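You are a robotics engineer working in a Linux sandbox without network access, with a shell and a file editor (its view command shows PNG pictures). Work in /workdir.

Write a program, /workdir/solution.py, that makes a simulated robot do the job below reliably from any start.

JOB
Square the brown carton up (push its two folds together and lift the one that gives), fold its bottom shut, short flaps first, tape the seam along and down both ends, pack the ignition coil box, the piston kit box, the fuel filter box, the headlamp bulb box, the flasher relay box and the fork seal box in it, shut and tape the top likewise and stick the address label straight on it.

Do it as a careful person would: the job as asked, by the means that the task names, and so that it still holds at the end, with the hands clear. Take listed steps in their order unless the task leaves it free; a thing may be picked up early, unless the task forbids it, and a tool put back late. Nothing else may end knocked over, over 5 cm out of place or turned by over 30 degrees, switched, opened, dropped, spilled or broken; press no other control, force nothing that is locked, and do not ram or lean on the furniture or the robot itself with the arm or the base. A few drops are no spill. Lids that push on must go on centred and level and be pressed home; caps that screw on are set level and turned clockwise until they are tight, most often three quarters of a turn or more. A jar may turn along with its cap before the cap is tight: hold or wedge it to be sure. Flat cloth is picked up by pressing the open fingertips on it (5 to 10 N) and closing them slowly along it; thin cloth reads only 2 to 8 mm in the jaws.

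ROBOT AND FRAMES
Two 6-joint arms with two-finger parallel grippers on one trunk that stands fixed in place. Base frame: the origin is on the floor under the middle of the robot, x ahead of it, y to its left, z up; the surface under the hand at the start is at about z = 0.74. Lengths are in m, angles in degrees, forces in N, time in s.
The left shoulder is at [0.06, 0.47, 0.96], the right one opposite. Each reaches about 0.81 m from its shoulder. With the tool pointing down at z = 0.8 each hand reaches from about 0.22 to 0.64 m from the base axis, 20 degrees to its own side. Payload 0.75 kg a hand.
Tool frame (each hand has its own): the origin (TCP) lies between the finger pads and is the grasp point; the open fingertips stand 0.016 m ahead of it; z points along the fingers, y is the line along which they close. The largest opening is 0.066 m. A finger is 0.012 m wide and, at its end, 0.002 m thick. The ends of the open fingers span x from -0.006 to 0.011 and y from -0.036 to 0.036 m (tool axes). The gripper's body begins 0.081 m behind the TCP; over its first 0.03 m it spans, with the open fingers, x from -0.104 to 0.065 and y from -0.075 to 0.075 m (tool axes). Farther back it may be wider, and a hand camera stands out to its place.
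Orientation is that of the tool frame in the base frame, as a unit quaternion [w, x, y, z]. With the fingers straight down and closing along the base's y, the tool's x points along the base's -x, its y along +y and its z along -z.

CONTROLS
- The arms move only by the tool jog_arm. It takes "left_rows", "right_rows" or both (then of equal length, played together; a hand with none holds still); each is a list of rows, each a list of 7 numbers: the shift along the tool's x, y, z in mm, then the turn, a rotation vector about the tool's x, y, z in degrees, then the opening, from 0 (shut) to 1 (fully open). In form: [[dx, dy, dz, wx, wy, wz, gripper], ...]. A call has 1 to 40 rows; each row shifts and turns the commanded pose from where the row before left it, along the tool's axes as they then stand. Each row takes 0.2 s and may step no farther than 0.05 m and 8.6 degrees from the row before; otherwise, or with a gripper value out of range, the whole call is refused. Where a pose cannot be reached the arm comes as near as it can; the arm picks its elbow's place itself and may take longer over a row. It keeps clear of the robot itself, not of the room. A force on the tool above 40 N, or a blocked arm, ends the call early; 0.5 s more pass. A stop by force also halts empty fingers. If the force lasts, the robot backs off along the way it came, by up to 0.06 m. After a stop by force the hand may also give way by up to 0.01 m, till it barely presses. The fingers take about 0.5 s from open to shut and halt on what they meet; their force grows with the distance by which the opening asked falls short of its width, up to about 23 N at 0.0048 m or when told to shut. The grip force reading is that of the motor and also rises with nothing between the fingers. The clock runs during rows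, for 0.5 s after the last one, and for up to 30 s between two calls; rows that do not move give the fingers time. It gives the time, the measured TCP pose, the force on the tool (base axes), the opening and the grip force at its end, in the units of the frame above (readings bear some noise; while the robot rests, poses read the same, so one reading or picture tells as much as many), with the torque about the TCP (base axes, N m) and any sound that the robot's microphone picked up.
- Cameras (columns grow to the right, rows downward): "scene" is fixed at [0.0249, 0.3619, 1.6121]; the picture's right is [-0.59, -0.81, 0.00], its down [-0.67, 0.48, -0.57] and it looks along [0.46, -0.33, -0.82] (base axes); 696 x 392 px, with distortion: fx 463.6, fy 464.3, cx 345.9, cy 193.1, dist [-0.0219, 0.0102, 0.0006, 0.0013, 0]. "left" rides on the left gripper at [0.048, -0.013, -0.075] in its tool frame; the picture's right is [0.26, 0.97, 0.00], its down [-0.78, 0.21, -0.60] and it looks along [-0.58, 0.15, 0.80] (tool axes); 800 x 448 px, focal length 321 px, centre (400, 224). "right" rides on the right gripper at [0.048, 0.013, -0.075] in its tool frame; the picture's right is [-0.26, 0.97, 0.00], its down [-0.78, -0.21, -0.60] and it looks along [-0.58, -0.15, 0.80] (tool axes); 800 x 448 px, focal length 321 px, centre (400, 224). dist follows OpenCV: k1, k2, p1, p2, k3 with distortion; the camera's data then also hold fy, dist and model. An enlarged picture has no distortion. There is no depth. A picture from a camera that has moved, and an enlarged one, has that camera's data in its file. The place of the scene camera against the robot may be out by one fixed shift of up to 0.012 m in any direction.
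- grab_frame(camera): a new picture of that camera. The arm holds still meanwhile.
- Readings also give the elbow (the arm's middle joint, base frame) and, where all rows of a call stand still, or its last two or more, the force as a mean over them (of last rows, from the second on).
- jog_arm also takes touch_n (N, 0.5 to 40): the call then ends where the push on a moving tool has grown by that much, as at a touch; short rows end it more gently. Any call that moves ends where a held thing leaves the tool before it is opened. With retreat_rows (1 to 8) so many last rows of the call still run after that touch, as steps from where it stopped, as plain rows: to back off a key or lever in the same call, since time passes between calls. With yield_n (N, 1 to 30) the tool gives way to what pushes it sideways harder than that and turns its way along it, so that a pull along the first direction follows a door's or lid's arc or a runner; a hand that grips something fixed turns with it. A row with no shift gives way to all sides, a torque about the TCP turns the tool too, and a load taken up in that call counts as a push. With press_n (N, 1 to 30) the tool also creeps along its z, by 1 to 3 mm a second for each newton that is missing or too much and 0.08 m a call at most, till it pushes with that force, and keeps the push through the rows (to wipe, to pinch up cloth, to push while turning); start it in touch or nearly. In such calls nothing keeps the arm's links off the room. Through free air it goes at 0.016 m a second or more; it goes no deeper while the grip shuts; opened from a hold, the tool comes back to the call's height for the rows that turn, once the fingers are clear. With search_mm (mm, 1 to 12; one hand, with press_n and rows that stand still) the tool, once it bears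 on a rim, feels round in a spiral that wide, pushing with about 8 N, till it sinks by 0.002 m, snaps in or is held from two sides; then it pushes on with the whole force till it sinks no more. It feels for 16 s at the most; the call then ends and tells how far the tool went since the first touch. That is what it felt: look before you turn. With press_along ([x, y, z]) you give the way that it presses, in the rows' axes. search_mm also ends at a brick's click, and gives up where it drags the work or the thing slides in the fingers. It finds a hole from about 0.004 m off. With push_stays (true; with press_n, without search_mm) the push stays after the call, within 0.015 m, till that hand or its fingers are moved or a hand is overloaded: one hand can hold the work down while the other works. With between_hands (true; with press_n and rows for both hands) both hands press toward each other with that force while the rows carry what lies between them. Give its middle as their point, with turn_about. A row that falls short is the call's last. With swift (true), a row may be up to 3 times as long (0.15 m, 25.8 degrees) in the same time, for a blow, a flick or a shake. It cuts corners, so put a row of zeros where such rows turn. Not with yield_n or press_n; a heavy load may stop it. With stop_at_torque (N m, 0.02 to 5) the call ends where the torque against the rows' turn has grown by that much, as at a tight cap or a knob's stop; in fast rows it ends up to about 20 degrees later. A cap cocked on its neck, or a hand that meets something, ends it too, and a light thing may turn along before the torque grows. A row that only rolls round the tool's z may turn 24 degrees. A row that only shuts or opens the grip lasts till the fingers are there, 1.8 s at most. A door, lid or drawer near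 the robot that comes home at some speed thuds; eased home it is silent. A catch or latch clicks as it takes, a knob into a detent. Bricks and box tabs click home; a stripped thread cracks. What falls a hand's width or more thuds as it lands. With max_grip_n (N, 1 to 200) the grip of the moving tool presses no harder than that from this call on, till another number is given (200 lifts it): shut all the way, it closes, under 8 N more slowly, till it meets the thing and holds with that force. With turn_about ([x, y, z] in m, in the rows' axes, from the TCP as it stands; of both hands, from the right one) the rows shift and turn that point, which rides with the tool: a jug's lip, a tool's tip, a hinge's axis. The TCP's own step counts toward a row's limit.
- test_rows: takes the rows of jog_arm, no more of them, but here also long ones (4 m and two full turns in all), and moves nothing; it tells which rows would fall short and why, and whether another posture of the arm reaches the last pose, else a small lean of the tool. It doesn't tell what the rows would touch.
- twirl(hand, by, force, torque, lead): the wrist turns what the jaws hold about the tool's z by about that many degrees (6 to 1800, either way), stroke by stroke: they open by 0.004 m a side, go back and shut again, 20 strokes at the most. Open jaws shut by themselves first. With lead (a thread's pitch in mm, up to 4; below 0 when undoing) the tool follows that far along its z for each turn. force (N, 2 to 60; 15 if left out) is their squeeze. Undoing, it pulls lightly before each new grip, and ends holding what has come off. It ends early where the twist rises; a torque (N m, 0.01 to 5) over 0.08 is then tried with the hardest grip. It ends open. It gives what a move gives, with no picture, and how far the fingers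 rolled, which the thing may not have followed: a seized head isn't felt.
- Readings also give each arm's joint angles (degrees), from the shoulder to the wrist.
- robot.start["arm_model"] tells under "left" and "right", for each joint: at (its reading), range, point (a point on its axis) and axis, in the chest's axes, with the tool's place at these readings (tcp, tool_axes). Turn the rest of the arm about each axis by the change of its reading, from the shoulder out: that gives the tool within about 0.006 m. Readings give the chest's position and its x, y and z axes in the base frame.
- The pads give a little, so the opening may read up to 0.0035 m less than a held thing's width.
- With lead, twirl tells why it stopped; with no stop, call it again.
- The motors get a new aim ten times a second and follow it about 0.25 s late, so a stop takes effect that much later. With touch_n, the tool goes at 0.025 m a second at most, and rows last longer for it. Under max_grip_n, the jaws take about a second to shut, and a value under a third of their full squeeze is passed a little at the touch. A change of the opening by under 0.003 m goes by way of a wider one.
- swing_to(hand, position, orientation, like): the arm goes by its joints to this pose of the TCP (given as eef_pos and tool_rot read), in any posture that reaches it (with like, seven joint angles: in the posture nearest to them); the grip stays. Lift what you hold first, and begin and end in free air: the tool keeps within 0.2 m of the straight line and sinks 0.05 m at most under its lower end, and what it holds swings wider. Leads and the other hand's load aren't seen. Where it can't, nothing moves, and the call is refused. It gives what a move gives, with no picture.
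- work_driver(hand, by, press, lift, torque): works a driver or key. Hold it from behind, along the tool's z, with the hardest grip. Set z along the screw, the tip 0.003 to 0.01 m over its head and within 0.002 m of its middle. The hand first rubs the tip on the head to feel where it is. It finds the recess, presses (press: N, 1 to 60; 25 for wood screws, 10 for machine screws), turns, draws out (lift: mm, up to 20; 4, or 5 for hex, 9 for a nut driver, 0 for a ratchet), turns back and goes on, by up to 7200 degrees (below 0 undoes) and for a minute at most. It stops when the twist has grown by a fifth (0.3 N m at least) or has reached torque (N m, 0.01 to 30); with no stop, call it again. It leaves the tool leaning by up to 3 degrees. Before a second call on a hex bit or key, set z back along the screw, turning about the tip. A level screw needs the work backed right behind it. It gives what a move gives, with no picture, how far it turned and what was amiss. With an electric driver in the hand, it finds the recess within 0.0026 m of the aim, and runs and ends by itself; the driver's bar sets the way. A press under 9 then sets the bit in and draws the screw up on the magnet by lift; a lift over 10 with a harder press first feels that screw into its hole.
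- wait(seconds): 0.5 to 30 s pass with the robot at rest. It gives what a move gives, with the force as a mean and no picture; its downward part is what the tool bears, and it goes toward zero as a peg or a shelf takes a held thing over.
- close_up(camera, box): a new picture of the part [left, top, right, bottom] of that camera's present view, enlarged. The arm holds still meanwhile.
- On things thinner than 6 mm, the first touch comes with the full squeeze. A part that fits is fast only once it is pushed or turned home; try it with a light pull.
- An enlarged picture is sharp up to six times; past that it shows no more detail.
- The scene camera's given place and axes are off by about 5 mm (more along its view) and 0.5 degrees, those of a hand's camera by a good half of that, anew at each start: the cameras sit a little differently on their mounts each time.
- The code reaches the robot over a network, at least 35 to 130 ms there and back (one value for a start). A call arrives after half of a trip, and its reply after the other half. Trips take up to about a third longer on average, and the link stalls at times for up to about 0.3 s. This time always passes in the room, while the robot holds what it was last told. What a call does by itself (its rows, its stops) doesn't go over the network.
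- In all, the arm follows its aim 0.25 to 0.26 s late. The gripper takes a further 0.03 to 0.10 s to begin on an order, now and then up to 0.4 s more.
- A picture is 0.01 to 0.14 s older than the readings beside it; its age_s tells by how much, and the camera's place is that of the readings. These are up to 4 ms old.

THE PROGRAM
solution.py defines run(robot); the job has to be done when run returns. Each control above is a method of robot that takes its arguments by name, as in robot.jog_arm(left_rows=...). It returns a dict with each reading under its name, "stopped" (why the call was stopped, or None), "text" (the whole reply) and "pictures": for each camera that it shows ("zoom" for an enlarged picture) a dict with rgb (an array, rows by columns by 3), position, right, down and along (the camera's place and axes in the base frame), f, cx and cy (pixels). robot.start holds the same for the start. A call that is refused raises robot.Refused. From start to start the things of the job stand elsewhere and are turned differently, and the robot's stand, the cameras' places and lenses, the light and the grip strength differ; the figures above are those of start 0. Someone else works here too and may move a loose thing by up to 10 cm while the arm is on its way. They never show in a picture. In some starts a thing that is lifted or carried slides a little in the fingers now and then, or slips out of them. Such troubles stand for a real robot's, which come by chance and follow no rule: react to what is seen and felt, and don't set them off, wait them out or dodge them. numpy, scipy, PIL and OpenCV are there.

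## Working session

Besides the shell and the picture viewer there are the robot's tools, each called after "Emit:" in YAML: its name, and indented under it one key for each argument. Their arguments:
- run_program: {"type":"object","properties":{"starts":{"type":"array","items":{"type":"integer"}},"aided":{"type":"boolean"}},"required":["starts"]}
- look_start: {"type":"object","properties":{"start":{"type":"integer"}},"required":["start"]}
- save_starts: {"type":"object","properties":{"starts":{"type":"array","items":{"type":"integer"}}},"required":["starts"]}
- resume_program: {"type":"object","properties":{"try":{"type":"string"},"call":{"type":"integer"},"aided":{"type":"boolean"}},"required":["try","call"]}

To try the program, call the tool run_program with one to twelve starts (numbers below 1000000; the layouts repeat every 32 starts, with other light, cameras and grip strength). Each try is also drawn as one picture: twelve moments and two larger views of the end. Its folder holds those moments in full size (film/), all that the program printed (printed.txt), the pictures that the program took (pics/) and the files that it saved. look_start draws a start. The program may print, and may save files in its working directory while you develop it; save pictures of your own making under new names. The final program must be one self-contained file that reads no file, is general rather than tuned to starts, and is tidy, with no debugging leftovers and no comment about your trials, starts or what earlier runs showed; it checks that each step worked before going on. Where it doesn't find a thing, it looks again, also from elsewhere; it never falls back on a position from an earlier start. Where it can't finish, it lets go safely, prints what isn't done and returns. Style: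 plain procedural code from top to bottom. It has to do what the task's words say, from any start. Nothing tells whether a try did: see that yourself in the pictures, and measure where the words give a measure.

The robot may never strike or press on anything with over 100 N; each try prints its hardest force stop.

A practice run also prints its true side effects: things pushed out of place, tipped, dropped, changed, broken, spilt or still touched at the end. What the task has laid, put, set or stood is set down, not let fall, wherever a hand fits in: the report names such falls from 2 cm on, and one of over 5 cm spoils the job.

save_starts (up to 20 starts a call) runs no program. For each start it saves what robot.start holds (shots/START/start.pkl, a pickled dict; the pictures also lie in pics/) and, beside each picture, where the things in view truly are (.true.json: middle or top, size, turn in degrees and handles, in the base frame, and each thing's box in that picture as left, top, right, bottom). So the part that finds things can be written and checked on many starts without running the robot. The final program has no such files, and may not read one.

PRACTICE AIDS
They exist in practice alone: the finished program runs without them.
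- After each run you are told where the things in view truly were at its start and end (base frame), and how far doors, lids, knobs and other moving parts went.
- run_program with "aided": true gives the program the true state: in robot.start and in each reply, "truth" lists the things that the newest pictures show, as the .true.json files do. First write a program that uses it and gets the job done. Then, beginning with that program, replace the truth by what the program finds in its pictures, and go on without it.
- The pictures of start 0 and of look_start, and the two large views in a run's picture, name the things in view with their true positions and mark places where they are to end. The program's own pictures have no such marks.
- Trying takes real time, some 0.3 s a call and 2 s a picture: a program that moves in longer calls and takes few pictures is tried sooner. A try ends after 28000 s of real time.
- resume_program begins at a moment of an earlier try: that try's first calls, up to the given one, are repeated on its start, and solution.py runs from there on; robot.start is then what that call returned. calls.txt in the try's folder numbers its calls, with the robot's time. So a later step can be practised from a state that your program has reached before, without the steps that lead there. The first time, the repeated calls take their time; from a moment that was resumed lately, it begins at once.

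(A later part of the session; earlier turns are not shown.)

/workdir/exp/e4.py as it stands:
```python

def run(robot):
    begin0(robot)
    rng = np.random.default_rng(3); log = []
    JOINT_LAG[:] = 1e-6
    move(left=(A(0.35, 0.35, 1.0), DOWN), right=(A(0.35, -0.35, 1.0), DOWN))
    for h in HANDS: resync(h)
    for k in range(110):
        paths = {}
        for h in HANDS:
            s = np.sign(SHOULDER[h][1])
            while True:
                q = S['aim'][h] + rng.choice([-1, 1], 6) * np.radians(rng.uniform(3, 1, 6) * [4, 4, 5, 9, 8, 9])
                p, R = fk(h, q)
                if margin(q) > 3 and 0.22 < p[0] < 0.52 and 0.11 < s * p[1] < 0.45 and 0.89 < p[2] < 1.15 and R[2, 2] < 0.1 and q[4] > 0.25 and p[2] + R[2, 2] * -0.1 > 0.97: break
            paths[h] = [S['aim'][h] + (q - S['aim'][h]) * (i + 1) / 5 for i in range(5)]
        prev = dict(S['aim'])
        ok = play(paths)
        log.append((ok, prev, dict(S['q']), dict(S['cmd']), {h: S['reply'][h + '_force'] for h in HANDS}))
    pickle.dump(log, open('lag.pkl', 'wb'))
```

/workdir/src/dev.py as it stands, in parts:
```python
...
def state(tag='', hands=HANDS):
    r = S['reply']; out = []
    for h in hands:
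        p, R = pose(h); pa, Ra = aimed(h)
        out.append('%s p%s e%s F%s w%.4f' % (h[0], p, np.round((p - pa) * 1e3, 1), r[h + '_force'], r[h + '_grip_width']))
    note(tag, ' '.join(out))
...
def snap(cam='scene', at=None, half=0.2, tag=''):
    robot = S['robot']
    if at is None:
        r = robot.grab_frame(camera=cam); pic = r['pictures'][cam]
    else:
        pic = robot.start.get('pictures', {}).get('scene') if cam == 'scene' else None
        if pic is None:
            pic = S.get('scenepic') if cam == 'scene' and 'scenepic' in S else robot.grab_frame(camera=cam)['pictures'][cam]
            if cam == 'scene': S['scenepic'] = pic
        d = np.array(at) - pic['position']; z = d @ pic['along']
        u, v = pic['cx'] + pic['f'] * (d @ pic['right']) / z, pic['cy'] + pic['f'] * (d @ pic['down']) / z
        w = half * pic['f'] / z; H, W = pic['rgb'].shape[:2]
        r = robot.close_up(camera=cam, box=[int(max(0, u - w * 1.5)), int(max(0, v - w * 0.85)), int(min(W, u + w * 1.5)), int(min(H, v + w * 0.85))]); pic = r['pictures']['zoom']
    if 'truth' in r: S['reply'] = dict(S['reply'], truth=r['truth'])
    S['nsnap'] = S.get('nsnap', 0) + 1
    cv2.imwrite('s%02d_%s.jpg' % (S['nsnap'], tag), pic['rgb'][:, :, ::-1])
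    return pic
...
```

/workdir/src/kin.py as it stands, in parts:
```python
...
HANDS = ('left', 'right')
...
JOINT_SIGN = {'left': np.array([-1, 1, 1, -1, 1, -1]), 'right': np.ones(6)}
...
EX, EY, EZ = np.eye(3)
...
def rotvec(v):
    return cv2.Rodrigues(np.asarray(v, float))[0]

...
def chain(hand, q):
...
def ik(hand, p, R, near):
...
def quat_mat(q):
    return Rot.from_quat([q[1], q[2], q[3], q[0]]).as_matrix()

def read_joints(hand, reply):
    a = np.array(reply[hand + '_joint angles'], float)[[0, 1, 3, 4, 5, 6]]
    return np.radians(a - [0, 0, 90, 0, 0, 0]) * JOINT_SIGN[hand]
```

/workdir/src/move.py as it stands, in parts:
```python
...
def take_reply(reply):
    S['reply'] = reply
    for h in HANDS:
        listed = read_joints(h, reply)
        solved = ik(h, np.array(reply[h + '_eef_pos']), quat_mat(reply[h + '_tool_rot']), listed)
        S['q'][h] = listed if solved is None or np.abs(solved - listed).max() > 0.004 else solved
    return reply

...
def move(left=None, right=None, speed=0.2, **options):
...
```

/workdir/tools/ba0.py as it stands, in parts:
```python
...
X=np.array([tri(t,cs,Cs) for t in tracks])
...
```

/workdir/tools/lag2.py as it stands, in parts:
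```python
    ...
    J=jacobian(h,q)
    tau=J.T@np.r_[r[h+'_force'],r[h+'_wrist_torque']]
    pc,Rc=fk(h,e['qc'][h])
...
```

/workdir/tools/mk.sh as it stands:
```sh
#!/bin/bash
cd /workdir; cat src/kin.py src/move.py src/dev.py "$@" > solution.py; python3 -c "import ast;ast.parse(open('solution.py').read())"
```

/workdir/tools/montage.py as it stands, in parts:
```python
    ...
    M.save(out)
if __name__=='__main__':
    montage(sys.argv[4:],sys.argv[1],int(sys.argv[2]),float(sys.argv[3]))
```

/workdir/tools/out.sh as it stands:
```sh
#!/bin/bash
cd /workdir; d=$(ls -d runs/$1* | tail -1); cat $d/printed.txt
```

```bash
cd /workdir; cat > tools/lag5.py <<'E'
import sys; sys.path.insert(0,'src')
from kin import *
np.set_printoptions(precision=2,suppress=True,linewidth=200)
def feats(h,q):
    p,R,pts,ax=chain(h,q)
    arm=lambda j,x: ax[j]@np.cross(x-pts[j],-EZ)
    return np.array([[arm(j,pts[2])*(j==1),arm(j,pts[3])*(j in(1,2)),arm(j,p)*(j>0)] for j in range(6)])
allr=[]
for run in ['010_start0','010_start3']:
  L=pickle.load(open(f'runs/{run}/lag.pkl','rb'))
  for h in HANDS:
    E=np.degrees([e[3][h]-e[2][h] for e in L]); sg=np.sign([e[3][h]-e[1][h] for e in L]); F=np.array([feats(h,e[2][h]) for e in L])
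    ok=np.abs(E).max(1)<3; allr.append((E[ok],sg[ok],F[ok]))
    print(run,h,ok.sum(),'b',E[ok].mean(0),'d',(E*sg)[ok].mean(0))
E,sg,F=[np.concatenate(x) for x in zip(*allr)]
for j in range(6):
    G=F[:,j]; g=np.abs(G@[0.5,0.5,0.5])
    A=np.c_[np.ones(len(E)),G,sg[:,j],sg[:,j]*g]; c=np.linalg.lstsq(A,E[:,j],rcond=None)[0]
    print(j,c,'rms',np.std(E[:,j]-A@c).round(2),'g',g.min().round(2),g.max().round(2), [np.std(r).round(2) for r in np.array_split(E[:,j]-A@c,4)])
E
python3 tools/lag5.py
```

```text
Traceback (most recent call last):
  File "/workdir/tools/lag5.py", line 10, in <module>
    L=pickle.load(open(f'runs/{run}/lag.pkl','rb'))
                  ~~~~^^^^^^^^^^^^^^^^^^^^^^^^^^^^
FileNotFoundError: [Errno 2] No such file or directory: 'runs/010_start0/lag.pkl'
```

```bash
cd /workdir; cat > tools/mock.py <<'E'
"""Kinematics-only stand-in for the robot: catches crashes and unreachable poses in experiment scripts."""
import sys, os, runpy, json, pickle, io, contextlib
sys.path.insert(0,'/workdir/src')
from kin import *
class Mock:
    class Refused(Exception): pass
    def __init__(s, start=0):
        s.start=pickle.load(open(f'/workdir/shots/{start}/start.pkl','rb'))
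        s.truth=json.load(open(f'/workdir/shots/{start}/pics/000_scene.true.json'))['things']+[dict(name='red tape gun',centre=[0.425,-0.278,0.769],yaw=3.0,tilt=0,handles=[[0.333,-0.301,0.769]])]
        s.start['truth']=s.truth; s.t=0; s.g={h:1 for h in HANDS}
        s.T={h:(np.array(s.start[h+'_eef_pos']),quat_mat(s.start[h+'_tool_rot'])) for h in HANDS}; s.q={h:read_joints(h,s.start) for h in HANDS}
    def rep(s):
        r=dict(stopped=None,text='',t=s.t,truth=s.truth,pictures={})
        for h in HANDS:
            q=ik(h,*s.T[h],s.q[h]); s.q[h]=s.q[h] if q is None else q
            r[h+'_eef_pos']=list(s.T[h][0]); r[h+'_tool_rot']=Rot.from_matrix(s.T[h][1]).as_quat()[[3,0,1,2]].tolist()
            r[h+'_joint angles']=np.insert(np.degrees(s.q[h]*JOINT_SIGN[h])+[0,0,90,0,0,0],2,0).tolist()
            r[h+'_force']=[0,0,0]; r[h+'_wrist_torque']=[0,0,0]; r[h+'_grip_width']=max(0.02,s.g[h]*0.066); r[h+'_grasp_force']=0
        return r
    def jog_arm(s,left_rows=None,right_rows=None,**k):
        for h,rows in zip(HANDS,(left_rows,right_rows)):
            for r in rows or []:
                assert np.linalg.norm(r[:3])<=50 and np.linalg.norm(r[3:6])<=8.6 and 0<=r[6]<=1 and len(rows)<=40
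                p,R=s.T[h]; s.T[h]=(p+R@np.array(r[:3])/1000,R@rotvec(np.radians(r[3:6]))); s.g[h]=r[6]
                q=ik(h,*s.T[h],s.q[h]); s.q[h]=s.q[h] if q is None else q
        s.t+=0.6+0.2*len(left_rows or right_rows); return s.rep()
    def swing_to(s,hand,position,orientation,like=None):
        s.T[hand]=(np.array(position),quat_mat(orientation))
        if like: s.q[hand]=read_joints(hand,{hand+'_joint angles':like})
        return s.rep()
    def wait(s,seconds): s.t+=seconds; return s.rep()
    def grab_frame(s,camera): return dict(pictures={camera:pickle.load(open('/workdir/shots/0/start.pkl','rb'))['pictures'][camera]},truth=s.truth)
    def close_up(s,camera,box): return dict(pictures={'zoom':s.grab_frame(camera)['pictures'][camera]},truth=s.truth)
if __name__=='__main__':
    os.makedirs('/tmp/mock',exist_ok=True); os.chdir('/tmp/mock')
    m=Mock(); buf=io.StringIO()
    if len(sys.argv)>1: os.environ['MOCK_STATE']=sys.argv[1]
    try:
        with contextlib.redirect_stdout(buf): runpy.run_path('/workdir/solution.py')['run'](m)
        print('mock ok, t=%.0f'%m.t)
    except Exception:
        import traceback; print(buf.getvalue()[-500:]); print(traceback.format_exc()[-900:])
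E
sed -i 's/rng.uniform(3, 1, 6)/rng.uniform(1, 3, 6)/' exp/e4.py; tools/mk.sh exp/e4.py; timeout 100 python3 tools/mock.py
```

```text
mock ok, t=211
```

Emit:
run_program:
  starts: [0]
  aided: true

```text
start 0: the program ran to its end; ended at 218 s after 113 calls; force stops 1, the hardest at 40 N; side effects: none; picture: runs/011_start0/film.png
truly, at the start (base frame, m): brown carton middle [0.494, 0.052, 0.742], turned -93.0 degrees; ignition coil box middle [0.557, 0.345, 0.764], turned -90.0 degrees; brown carton inside top [0.45, 0.055, 0.818], turned -93.0 degrees; piston kit box middle [0.37, 0.365, 0.765], turned -88.0 degrees; fuel filter box middle [0.462, 0.358, 0.762], turned -95.0 degrees; headlamp bulb box middle [0.458, 0.248, 0.763], turned -89.0 degrees; flasher relay box middle [0.552, 0.235, 0.763], turned -96.0 degrees; fork seal box middle [0.366, 0.259, 0.756], turned -94.0 degrees; address label middle [0.454, -0.464, 0.815], turned -107.0 degrees; brown carton back bottom flap middle [0.396, -0.092, 0.751], turned to 0.0 degrees (shut 90.0, open 0.0); order tray middle [0.46, 0.303, 0.746], turned -92.0 degrees; brown carton front bottom flap middle [0.405, 0.057, 0.742], turned to 0.0 degrees (shut 90.0, open 0.0); brown carton left bottom flap middle [0.411, 0.092, 0.748], turned to 0.0 degrees (shut 90.0, open 0.0); new pad pin middle [0.537, 0.508, 0.766], turned 35.0 degrees; brown carton back wall middle [0.485, -0.098, 0.751], turned to 178.0 degrees (shut 90.0, open 0.0); brown carton left wall middle [0.496, 0.087, 0.748], turned to 2.0 degrees (shut 90.0, open 0.0)
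truly, at the end (base frame, m): brown carton middle [0.494, 0.052, 0.742], turned -93.0 degrees; ignition coil box middle [0.557, 0.345, 0.764], turned -90.0 degrees; brown carton inside top [0.45, 0.055, 0.818], turned -93.0 degrees; piston kit box middle [0.37, 0.365, 0.765], turned -88.0 degrees; fuel filter box middle [0.462, 0.358, 0.762], turned -95.0 degrees; headlamp bulb box middle [0.458, 0.248, 0.763], turned -89.0 degrees; flasher relay box middle [0.552, 0.235, 0.763], turned -96.0 degrees; fork seal box middle [0.366, 0.259, 0.756], turned -94.0 degrees; address label middle [0.454, -0.464, 0.815], turned -107.0 degrees; brown carton back bottom flap middle [0.396, -0.092, 0.751], turned to 0.0 degrees (shut 90.0, open 0.0); red tape gun middle [0.425, -0.278, 0.769], turned 3.0 degrees; brown carton back wall middle [0.485, -0.098, 0.751], turned to 178.0 degrees (shut 90.0, open 0.0); brown carton front bottom flap middle [0.405, 0.057, 0.742], turned to 0.0 degrees (shut 90.0, open 0.0); brown carton left bottom flap middle [0.411, 0.092, 0.748], turned to 0.0 degrees (shut 90.0, open 0.0); order tray middle [0.46, 0.303, 0.746], turned -92.0 degrees; brown carton back top flap middle [0.574, -0.103, 0.751], turned to 0.0 degrees (shut 90.0, open 0.0)
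truly, parts that move: brown carton back bottom flap turns from 90 (shut) to 0 (open) degrees: 0 at the start, 0 to 0 on the way, 0 at the end; brown carton front bottom flap turns from 90 (shut) to 0 (open) degrees: 0 at the start, 0 to 0 on the way, 0 at the end; brown carton left bottom flap turns from 90 (shut) to 0 (open) degrees: 0 at the start, 0 to 0 on the way, 0 at the end; brown carton back wall turns from 90 (shut) to 0 (open) degrees: 178 at the start, 178 to 178 on the way, 178 at the end; brown carton left wall turns from 90 (shut) to 0 (open) degrees: 2 at the start, 2 to 2 on the way, 2 at the end; brown carton left top flap turns from 90 (shut) to 0 (open) degrees: 0 at the start, 0 to 0 on the way, 0 at the end; brown carton front top flap turns from 90 (shut) to 0 (open) degrees: 0 at the start, 0 to 0 on the way, 0 at the end; brown carton back top flap turns from 90 (shut) to 0 (open) degrees: 0 at the start, 0 to 0 on the way, 0 at the end
35 stopped stopped in row 5 (right hand): the force on the tool passed its limit at 40 N (the readings are from after the
44 stopped stopped in row 5 (right hand): the arm was blocked (upper arm on something outside); the commanded pose is now
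99 stopped stopped in row 10 (right hand): the arm was blocked (upper arm on something outside); the commanded pose is no
```

```bash
cd /workdir; sed -i "s/\['010_start0','010_start3'\]/['011_start0']/" tools/lag5.py; python3 tools/lag5.py
```

```text
011_start0 left 14 b [-0.07 -0.75 -0.64 -0.1   0.01 -0.04] d [0.11 0.48 0.68 0.38 0.25 0.17]
011_start0 right 13 b [ 0.06 -0.62 -0.29 -0.15 -0.02  0.1 ] d [0.1  0.51 0.33 0.33 0.3  0.27]
0 [-0.01  0.    0.    0.    0.1   0.  ] rms 0.12 g 0.0 0.0 [np.float64(0.09), np.float64(0.08), np.float64(0.1), np.float64(0.15)]
1 [-0.07 -0.93 -0.87 -0.75  0.18  0.97] rms 0.08 g 0.21 0.59 [np.float64(0.08), np.float64(0.05), np.float64(0.1), np.float64(0.08)]
2 [-0.55  0.    1.   -0.7   0.45  0.31] rms 0.12 g 0.19 0.36 [np.float64(0.15), np.float64(0.11), np.float64(0.08), np.float64(0.15)]
3 [ 0.05  0.   -0.   -1.84  0.19  3.09] rms 0.22 g 0.01 0.08 [np.float64(0.12), np.float64(0.15), np.float64(0.11), np.float64(0.38)]
4 [ 0.06 -0.    0.   -1.04  0.28 -0.32] rms 0.16 g 0.0 0.08 [np.float64(0.17), np.float64(0.09), np.float64(0.05), np.float64(0.24)]
5 [ 0.02  0.    0.    0.    0.22 -0.  ] rms 0.22 g 0.0 0.0 [np.float64(0.22), np.float64(0.19), np.float64(0.14), np.float64(0.18)]
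```

```bash
cd /workdir; ls; echo ------; cat src/kin.py; echo ------; cat src/move.py
```

```text
exp
pics
runs
shots
solution.py
src
start0
tools
view
------
import time, pickle, re
import numpy as np
import cv2
from scipy.spatial.transform import Rotation as Rot

HANDS = ('left', 'right')
SHOULDER = {'left': np.array([0.06, 0.47, 0.96]), 'right': np.array([0.06, -0.47, 0.96])}
JOINT_SIGN = {'left': np.array([-1, 1, 1, -1, 1, -1]), 'right': np.ones(6)}
JOINT_LOW = np.radians([-175, -104, -88, -175, -105, -175])
JOINT_HIGH = np.radians([175, 70, 88, 175, 126, 175])
UPPER_ARM = np.array([0.05955, 0.0, 0.3])
FOREARM, WRIST_TO_TCP = 0.3, 0.1998
TOOL_AT_ZERO = np.array([[0.0, 0, 1], [0, 1, 0], [-1, 0, 0]])
EX, EY, EZ = np.eye(3)
S = {}

def unit(v):
    v = np.asarray(v, float)
    return v / np.linalg.norm(v)

def rx(a):
    c, s = np.cos(a), np.sin(a)
    return np.array([[1, 0, 0], [0, c, -s], [0, s, c]])

def ry(a):
    c, s = np.cos(a), np.sin(a)
    return np.array([[c, 0, s], [0, 1, 0], [-s, 0, c]])

def rz(a):
    c, s = np.cos(a), np.sin(a)
    return np.array([[c, -s, 0], [s, c, 0], [0, 0, 1]])

def rotvec(v):
    return cv2.Rodrigues(np.asarray(v, float))[0]

def logrot(R):
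    return Rot.from_matrix(R).as_rotvec()

def tool(z, x):
    z = unit(z)
    x = unit(np.asarray(x, float) - z * (np.asarray(x, float) @ z))
    return np.column_stack([x, np.cross(z, x), z])

def chain(hand, q):
    R1 = rz(q[0]); R2 = R1 @ ry(q[1]); R3 = R2 @ ry(q[2]); R4 = R3 @ rx(q[3]); R5 = R4 @ ry(q[4]); R6 = R5 @ rx(q[5])
    shoulder = SHOULDER[hand]
    elbow = shoulder + R2 @ UPPER_ARM
    wrist = elbow + R3[:, 0] * FOREARM
    points = np.array([shoulder, shoulder, elbow, wrist, wrist, wrist])
    axes = np.array([EZ, R1[:, 1], R1[:, 1], R3[:, 0], R4[:, 1], R5[:, 0]])
    return wrist + R5[:, 0] * WRIST_TO_TCP, R6 @ TOOL_AT_ZERO, points, axes

def fk(hand, q):
    return chain(hand, q)[:2]

def jacobian(hand, q):
    p, R, points, axes = chain(hand, q)
    return np.vstack([np.cross(axes, p - points).T, axes.T])

def ik(hand, p, R, near):
    w = p - R[:, 2] * WRIST_TO_TCP - SHOULDER[hand]
    upper = np.linalg.norm(UPPER_ARM)
    r, d = np.hypot(w[0], w[1]), np.linalg.norm(w)
    if d > upper + FOREARM - 0.002:
        return None
    q1 = np.arctan2(w[1], w[0])
    rise = np.arctan2(w[2], r) + np.arccos((upper ** 2 + d * d - FOREARM ** 2) / (2 * upper * d))
    q2 = np.arctan2(UPPER_ARM[2], UPPER_ARM[0]) - rise
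    q3 = -np.arctan2(w[2] - upper * np.sin(rise), r - upper * np.cos(rise)) - q2
    M = (rz(q1) @ ry(q2 + q3)).T @ R @ TOOL_AT_ZERO.T
    options = []
    for s in (1, -1):
        q = np.array([q1, q2, q3, np.arctan2(s * M[1, 0], -s * M[2, 0]), s * np.arccos(np.clip(M[0, 0], -1, 1)), np.arctan2(s * M[0, 1], s * M[0, 2])])
        options.append(near + (q - near + np.pi) % (2 * np.pi) - np.pi)
    return min(options, key=lambda q: np.abs(q - near).sum())

def margin(q):
    return -9.0 if q is None else np.degrees(min((q - JOINT_LOW).min(), (JOINT_HIGH - q).min()))

def quat_mat(q):
    return Rot.from_quat([q[1], q[2], q[3], q[0]]).as_matrix()

def read_joints(hand, reply):
    a = np.array(reply[hand + '_joint angles'], float)[[0, 1, 3, 4, 5, 6]]
    return np.radians(a - [0, 0, 90, 0, 0, 0]) * JOINT_SIGN[hand]
------

JOINT_LAG = np.radians([0.15, 0.65, 0.55, 0.15, 0.25, 0.15])
MAX_OPENING = 0.066
TABLE = 0.74

def begin(robot):
    S['robot'] = robot
    S['offset'] = {h: np.zeros(6) for h in HANDS}
    S['grip'] = {h: 1.0 for h in HANDS}
    S['aim'], S['cmd'], S['lag'], S['q'] = {}, {}, {}, {}
    take_reply(robot.start)
    for h in HANDS:
        aim_here(h)

def take_reply(reply):
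    S['reply'] = reply
    for h in HANDS:
        listed = read_joints(h, reply)
        solved = ik(h, np.array(reply[h + '_eef_pos']), quat_mat(reply[h + '_tool_rot']), listed)
        S['q'][h] = listed if solved is None or np.abs(solved - listed).max() > 0.004 else solved
    return reply

def aim_here(hand):
    S['aim'][hand] = S['q'][hand].copy()
    S['cmd'][hand] = S['q'][hand].copy()
    S['lag'][hand] = np.zeros(6)

def aim_after_stop(hand, a, b):
    p, R = fk(hand, S['q'][hand])
    way = b[0] - a[0]
    t = (p - a[0]) @ way / (way @ way) if way @ way > 1e-8 else 0.0
    cmd = ik(hand, a[0] + way * t, between(a, b, np.clip(t, 0, 1))[1], S['q'][hand])
    aim_here(hand)
    if cmd is not None:
        S['cmd'][hand] = cmd
        S['lag'][hand] = np.clip(cmd - S['q'][hand], -JOINT_LAG, JOINT_LAG)

def resync(hand):
    q = S['aim'][hand] + S['lag'][hand]
    p, R = fk(hand, q)
    angles = np.insert(np.degrees(q * JOINT_SIGN[hand]) + [0, 0, 90, 0, 0, 0], 2, 0.0)
    take_reply(S['robot'].swing_to(hand=hand, position=p.tolist(), orientation=Rot.from_matrix(R).as_quat()[[3, 0, 1, 2]].tolist(), like=angles.tolist()))
    S['cmd'][hand] = q

def pose(hand):
    return fk(hand, S['q'][hand] + S['offset'][hand])

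def aimed(hand):
    return fk(hand, S['aim'][hand] + S['offset'][hand])

def between(a, b, t):
    return a[0] + (b[0] - a[0]) * t, a[1] @ rotvec(logrot(a[1].T @ b[1]) * t)

def joint_path(hand, poses):
    q = S['aim'][hand] + S['offset'][hand]
    path = []
    for p, R in poses:
        q = ik(hand, p, R, q)
        if margin(q) < -0.5:
            raise ValueError('%s hand cannot reach %s %s %s' % (hand, np.round(p, 3), np.round(R.T, 2).tolist(), q if q is None else np.degrees(q).round()))
        path.append(q - S['offset'][hand])
    return path

def play(paths, grips=None, **options):
    rows, states, lines = {}, {}, {}
    count = len(next(iter(paths.values())))
    commands = {}
    for h, path in paths.items():
        aim, lag, commands[h] = S['aim'][h], S['lag'][h], [S['cmd'][h]]
        states[h] = []
        for q in path:
            lag = np.clip(lag + (q - aim) * 3, -JOINT_LAG, JOINT_LAG)
            aim = q
            commands[h].append(np.clip(q + lag, JOINT_LOW, JOINT_HIGH))
            states[h].append((aim, lag))
    for k in range(count):
        parts = 1
        for h in paths:
            (p0, R0), (p1, R1) = fk(h, commands[h][k]), fk(h, commands[h][k + 1])
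            parts = max(parts, int(np.linalg.norm(p1 - p0) / 0.048) + 1, int(np.degrees(np.linalg.norm(logrot(R0.T @ R1))) / 8.4) + 1)
        for h in paths:
            a, b = fk(h, commands[h][k]), fk(h, commands[h][k + 1])
            if grips and h in grips:
                S['grip'][h] = grips[h][k]
            for i in range(parts):
                (p0, R0), (p1, R1) = between(a, b, i / parts), between(a, b, (i + 1) / parts)
                lines.setdefault(h, []).append(((p0, R0), (p1, R1)))
                rows.setdefault(h, []).append([float(v) for v in (*R0.T @ (p1 - p0) * 1000, *np.degrees(logrot(R0.T @ R1)), S['grip'][h])])
    total = len(next(iter(rows.values())))
    size = int(np.ceil(total / np.ceil(total / 40)))
    for first in range(0, total, size):
        reply = take_reply(S['robot'].jog_arm(**{h + '_rows': r[first:first + size] for h, r in rows.items()}, **options))
        if reply['stopped']:
            note('stopped', reply['stopped'][:110])
            found = re.search(r'row (\d+)', reply['stopped'])
            row = first + (int(found.group(1)) - 1 if found else 0)
            for h in paths:
                aim_after_stop(h, *lines[h][min(row, total - 1)])
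            return False
    for h in paths:
        S['aim'][h], S['lag'][h] = states[h][-1]
        S['cmd'][h] = commands[h][-1]
    return True

def move(left=None, right=None, speed=0.2, **options):
    goals = {h: g if isinstance(g, list) else [g] for h, g in zip(HANDS, (left, right)) if g is not None}
    poses, grips = {h: [] for h in goals}, {h: [] for h in goals}
    last = {h: aimed(h) for h in goals}
    grip = dict(S['grip'])
    for k in range(max(len(g) for g in goals.values())):
        step = {h: g[min(k, len(g) - 1)] for h, g in goals.items()}
        n = max(max(np.linalg.norm(w[0] - last[h][0]) / (0.2 * speed),
                    np.degrees(np.linalg.norm(logrot(last[h][1].T @ w[1]))) / min(7.5, 60 * speed)) for h, w in step.items())
        n = max(1, int(np.ceil(n - 1e-6)))
        for h, w in step.items():
            grip[h] = w[2] if len(w) > 2 else grip[h]
            poses[h] += [between(last[h], (np.array(w[0], float), w[1]), (i + 1) / n) for i in range(n)]
            grips[h] += [grip[h]] * n
            last[h] = (np.array(w[0], float), w[1])
    return play({h: joint_path(h, poses[h]) for h in goals}, grips, **options)

def swing(left=None, right=None):
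    goals = {h: g for h, g in zip(HANDS, (left, right)) if g is not None}
    ends = {}
    for h, (p, R) in goals.items():
        options = [ik(h, np.array(p, float), R, np.array([0, 0, 0, a, b, c])) for a in (0.0,) for b in (1.2, -1.2) for c in (0.0,)]
        ends[h] = max(options, key=lambda q: min(margin(q), 10) * 5 - (0 if q is None else np.degrees(np.abs(q - S['aim'][h]).max()) * 0.1)) - S['offset'][h]
    n = 1
    while True:
        paths = {h: [S['aim'][h] + (q - S['aim'][h]) * (i + 1) / n for i in range(n)] for h, q in ends.items()}
        steps = [(fk(h, a), fk(h, b)) for h, path in paths.items() for a, b in zip([S['aim'][h]] + path, path)]
        if all(np.linalg.norm(a[0] - b[0]) < 0.042 and np.linalg.norm(logrot(a[1].T @ b[1])) < 0.135 for a, b in steps):
            return play(paths)
        n += 1

def grip(left=None, right=None, rows=3, **options):
    goals = {h: g for h, g in zip(HANDS, (left, right)) if g is not None}
    return play({h: [S['aim'][h]] * rows for h in goals}, {h: [g] * rows for h, g in goals.items()}, **options)

def settle(*hands, tolerance=0.0015, tries=3):
    for _ in range(tries):
        off = [h for h in hands if np.linalg.norm(pose(h)[0] - aimed(h)[0]) > tolerance]
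        if not off:
            return
        rows = {}
        for h in off:
            error = S['aim'][h] - S['q'][h]
            held = S['cmd'][h] - S['q'][h]
            push = np.where(held * error > 0, np.maximum(np.abs(held), 0.6 * JOINT_LAG), 0.75 * JOINT_LAG) * np.sign(error)
            cmd = np.where(np.abs(error) > 0.001, S['aim'][h] + push, S['cmd'][h])
            (p0, R0), (p1, R1) = fk(h, S['cmd'][h]), fk(h, cmd)
            rows[h + '_rows'] = [[float(v) for v in (*R0.T @ (p1 - p0) * 1000, *np.degrees(logrot(R0.T @ R1)), S['grip'][h])]]
            S['cmd'][h], S['lag'][h] = cmd, np.clip(cmd - S['aim'][h], -JOINT_LAG, JOINT_LAG)
        take_reply(S['robot'].jog_arm(**rows))
```

```bash
cd /workdir; cat src/dev.py; echo ------; cat exp/e2.py; echo -----; cat tools/mk.sh tools/mock.py tools/show.sh tools/out.sh
```

```text
np.set_printoptions(precision=3, suppress=True, linewidth=200)
LOG = []
def note(*a):
    print('%.0f' % S['reply']['t'], *a)
def truth():
    return {t['name'].replace('brown carton ', ''): t for t in S['reply'].get('truth', [])}
def state(tag='', hands=HANDS):
    r = S['reply']; out = []
    for h in hands:
        p, R = pose(h); pa, Ra = aimed(h)
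        out.append('%s p%s e%s F%s w%.4f' % (h[0], p, np.round((p - pa) * 1e3, 1), r[h + '_force'], r[h + '_grip_width']))
    note(tag, ' '.join(out))
def carton_state():
    T = truth(); c = T.get('brown carton')
    ang = {''.join(w[0] for w in n.split()): t['now'] for n, t in T.items() if 'now' in t and ('flap' in n or 'wall' in n)}
    note('   carton', c and (c['centre'], c['yaw'], c['tilt']), ang)
def snap(cam='scene', at=None, half=0.2, tag=''):
    robot = S['robot']
    if at is None:
        r = robot.grab_frame(camera=cam); pic = r['pictures'][cam]
    else:
        pic = robot.start.get('pictures', {}).get('scene') if cam == 'scene' else None
        if pic is None:
            pic = S.get('scenepic') if cam == 'scene' and 'scenepic' in S else robot.grab_frame(camera=cam)['pictures'][cam]
            if cam == 'scene': S['scenepic'] = pic
        d = np.array(at) - pic['position']; z = d @ pic['along']
        u, v = pic['cx'] + pic['f'] * (d @ pic['right']) / z, pic['cy'] + pic['f'] * (d @ pic['down']) / z
        w = half * pic['f'] / z; H, W = pic['rgb'].shape[:2]
        r = robot.close_up(camera=cam, box=[int(max(0, u - w * 1.5)), int(max(0, v - w * 0.85)), int(min(W, u + w * 1.5)), int(min(H, v + w * 0.85))]); pic = r['pictures']['zoom']
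    if 'truth' in r: S['reply'] = dict(S['reply'], truth=r['truth'])
    S['nsnap'] = S.get('nsnap', 0) + 1
    cv2.imwrite('s%02d_%s.jpg' % (S['nsnap'], tag), pic['rgb'][:, :, ::-1])
    return pic
def save_state(name='state.pkl'):
    pickle.dump({k: v for k, v in S.items() if k not in ('robot', 'reply', 'scenepic')}, open(name, 'wb'))
def begin0(robot):
    begin(robot)
    S['offset'] = {'left': np.radians([0.79, -0.74, 0.79, -1.81, -1.32, -2.49]), 'right': np.radians([-1.49, -0.45, 0.18, 4.81, -1.11, -3.25])}
DOWN = tool([0, 0, -1], [-1, 0, 0])
def A(*v): return np.array(v, float)

def tip_pose(tip, R, side=0, width=MAX_OPENING):
    return tip - R @ [0.0025, side * width / 2, 0.016], R
def lagrep(h):
    print('      cmd-q', np.round(np.degrees(S['cmd'][h] - S['q'][h]), 2), 'lag', np.round(np.degrees(S['lag'][h]), 2))
------

def frame():
    c = truth()['brown carton']; yaw = np.radians(c['yaw']); u = A(np.cos(yaw), np.sin(yaw), 0)
    return A(*c['centre'][:2], 0.74), u, np.cross(EZ, u)
def run(robot):
    begin0(robot)
    c, u, v = frame()
    RL = tool([0.1, -0.3, -1], [-1, 0.3, 0]); RR = tool([0.1, 0.3, -1], [-1, -0.3, 0])
    RL = tool([0.35, 0, -1], [-1, 0, 0]); RR = RL
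    pl, pr = c - u * 0.05, c + u * 0.2
    move(left=tip_pose(pl + EZ * 0.06, RL), right=tip_pose(pr + EZ * 0.06, RR)); state('above')
    for h in HANDS: lagrep(h); resync(h); lagrep(h)
    state('synced')
    for h, p in (('left', pl), ('right', pr)):
        move(**{h: tip_pose(p + EZ * 0.025, RL)}); lagrep(h)
        move(**{h: tip_pose(p - EZ * 0.01, RL)}, speed=0.02, touch_n=3); state('touch', [h]); lagrep(h)
    P = {h: pose(h) for h in HANDS}
    d = A(-0.125, 0.0, -0.003)
    move(**{h: (P[h][0] - EZ * 0.003, P[h][1]) for h in HANDS}, speed=0.02); state('pressed')
    move(**{h: (P[h][0] + d, P[h][1]) for h in HANDS}, speed=0.05); state('slid')
    move(**{h: (P[h][0] + d + EZ * 0.1, P[h][1]) for h in HANDS}); state('up')
    for h in HANDS: lagrep(h); resync(h); lagrep(h)
    snap(); carton_state()
    c, u, v = frame()
    lf = c - u * 0.112; hinge = c + u * 0.11; rf = c + u * 0.263
    tl = lambda th: tool(u * np.sin(np.radians(th)) - EZ * np.cos(np.radians(th)), -u)
    tr = lambda th: tool(-u * np.sin(np.radians(th)) - EZ * np.cos(np.radians(th)), -v)
    side = int(np.sign(tr(20)[:, 1] @ u))
    L = lambda d, z, th=0: tip_pose(lf + u * d + EZ * z, tl(th))
    Rr = lambda p, th=20: tip_pose(p, tr(th), side)
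    move(left=L(-0.014, 0.1), right=Rr(rf + u * 0.01 + EZ * 0.1)); state('above')
    move(left=L(-0.014, 0.02), right=Rr(rf + u * 0.01 + EZ * 0.02)); state('near')
    settle('left', 'right'); state('settled')
    move(left=L(-0.014, -0.015), speed=0.02, touch_n=3); state('touch l', ['left'])
    move(right=Rr(rf + u * 0.01 - EZ * 0.015), speed=0.02, touch_n=3); state('touch r', ['right'])
    p, R = pose('right'); print('tip', p + R @ [0.0025, side * 0.033, 0.016])
    move(left=L(-0.014, 0.002), right=Rr(rf + u * 0.01 + EZ * 0.002), speed=0.05); state('low')
    move(left=L(-0.003, 0.002), right=Rr(rf - u * 0.006 + EZ * 0.002), speed=0.02); state('push'); snap(at=hinge, half=0.25); carton_state()
    for a0, a1 in ((0, 10), (10, 30), (30, 60), (60, 90)):
        As = np.radians(np.linspace(a0, a1, 5)[1:]); shift = lambda a: 0.1 * (1 - np.cos(a))
        move(right=[Rr(hinge + u * shift(a) + 0.143 * (u * np.cos(a) + EZ * np.sin(a)) + u * 0.004 * np.sin(a), 20 + np.degrees(a) * 0.3) for a in As],
             left=[L(-0.003 + shift(a), 0.002 + 0.02 * (a / 1.57) ** 2, max(0, np.degrees(a) - 25) * 0.75) for a in As], speed=0.05)
        state('arc %d' % a1); snap(at=hinge, half=0.25); carton_state()
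    p, R = pose('right'); move(right=[(p + u * 0.03, R), (p + u * 0.06 + EZ * 0.06, R)], speed=0.05); state('release'); snap(at=hinge, half=0.25); carton_state()
    take_reply(robot.wait(seconds=5)); carton_state()
-----
#!/bin/bash
cd /workdir; cat src/kin.py src/move.py src/dev.py "$@" > solution.py; python3 -c "import ast;ast.parse(open('solution.py').read())"
"""Kinematics-only stand-in for the robot: catches crashes and unreachable poses in experiment scripts."""
import sys, os, runpy, json, pickle, io, contextlib
sys.path.insert(0,'/workdir/src')
from kin import *
class Mock:
    class Refused(Exception): pass
    def __init__(s, start=0):
        s.start=pickle.load(open(f'/workdir/shots/{start}/start.pkl','rb'))
        s.truth=json.load(open(f'/workdir/shots/{start}/pics/000_scene.true.json'))['things']+[dict(name='red tape gun',centre=[0.425,-0.278,0.769],yaw=3.0,tilt=0,handles=[[0.333,-0.301,0.769]])]
        s.start['truth']=s.truth; s.t=0; s.g={h:1 for h in HANDS}
        s.T={h:(np.array(s.start[h+'_eef_pos']),quat_mat(s.start[h+'_tool_rot'])) for h in HANDS}; s.q={h:read_joints(h,s.start) for h in HANDS}
    def rep(s):
        r=dict(stopped=None,text='',t=s.t,truth=s.truth,pictures={})
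        for h in HANDS:
            q=ik(h,*s.T[h],s.q[h]); s.q[h]=s.q[h] if q is None else q
            r[h+'_eef_pos']=list(s.T[h][0]); r[h+'_tool_rot']=Rot.from_matrix(s.T[h][1]).as_quat()[[3,0,1,2]].tolist()
            r[h+'_joint angles']=np.insert(np.degrees(s.q[h]*JOINT_SIGN[h])+[0,0,90,0,0,0],2,0).tolist()
            r[h+'_force']=[0,0,0]; r[h+'_wrist_torque']=[0,0,0]; r[h+'_grip_width']=max(0.02,s.g[h]*0.066); r[h+'_grasp_force']=0
        return r
    def jog_arm(s,left_rows=None,right_rows=None,**k):
        for h,rows in zip(HANDS,(left_rows,right_rows)):
            for r in rows or []:
                assert np.linalg.norm(r[:3])<=50 and np.linalg.norm(r[3:6])<=8.6 and 0<=r[6]<=1 and len(rows)<=40
                p,R=s.T[h]; s.T[h]=(p+R@np.array(r[:3])/1000,R@rotvec(np.radians(r[3:6]))); s.g[h]=r[6]
                q=ik(h,*s.T[h],s.q[h]); s.q[h]=s.q[h] if q is None else q
        s.t+=0.6+0.2*len(left_rows or right_rows); return s.rep()
    def swing_to(s,hand,position,orientation,like=None):
        s.T[hand]=(np.array(position),quat_mat(orientation))
        if like: s.q[hand]=read_joints(hand,{hand+'_joint angles':like})
        return s.rep()
    def wait(s,seconds): s.t+=seconds; return s.rep()
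    def grab_frame(s,camera): return dict(pictures={camera:pickle.load(open('/workdir/shots/0/start.pkl','rb'))['pictures'][camera]},truth=s.truth)
    def close_up(s,camera,box): return dict(pictures={'zoom':s.grab_frame(camera)['pictures'][camera]},truth=s.truth)
if __name__=='__main__':
    os.makedirs('/tmp/mock',exist_ok=True); os.chdir('/tmp/mock')
    m=Mock(); buf=io.StringIO()
    if len(sys.argv)>1: os.environ['MOCK_STATE']=sys.argv[1]
    try:
        with contextlib.redirect_stdout(buf): runpy.run_path('/workdir/solution.py')['run'](m)
        print('mock ok, t=%.0f'%m.t)
    except Exception:
        import traceback; print(buf.getvalue()[-500:]); print(traceback.format_exc()[-900:])
#!/bin/bash
# show.sh run cols scale [glob]
cd /workdir; d=$(ls -d runs/$1* | tail -1); python3 tools/montage.py view/a.png ${2:-3} ${3:-0.7} $(ls $d/${4:-s*.jpg})
#!/bin/bash
cd /workdir; d=$(ls -d runs/$1* | tail -1); cat $d/printed.txt
```

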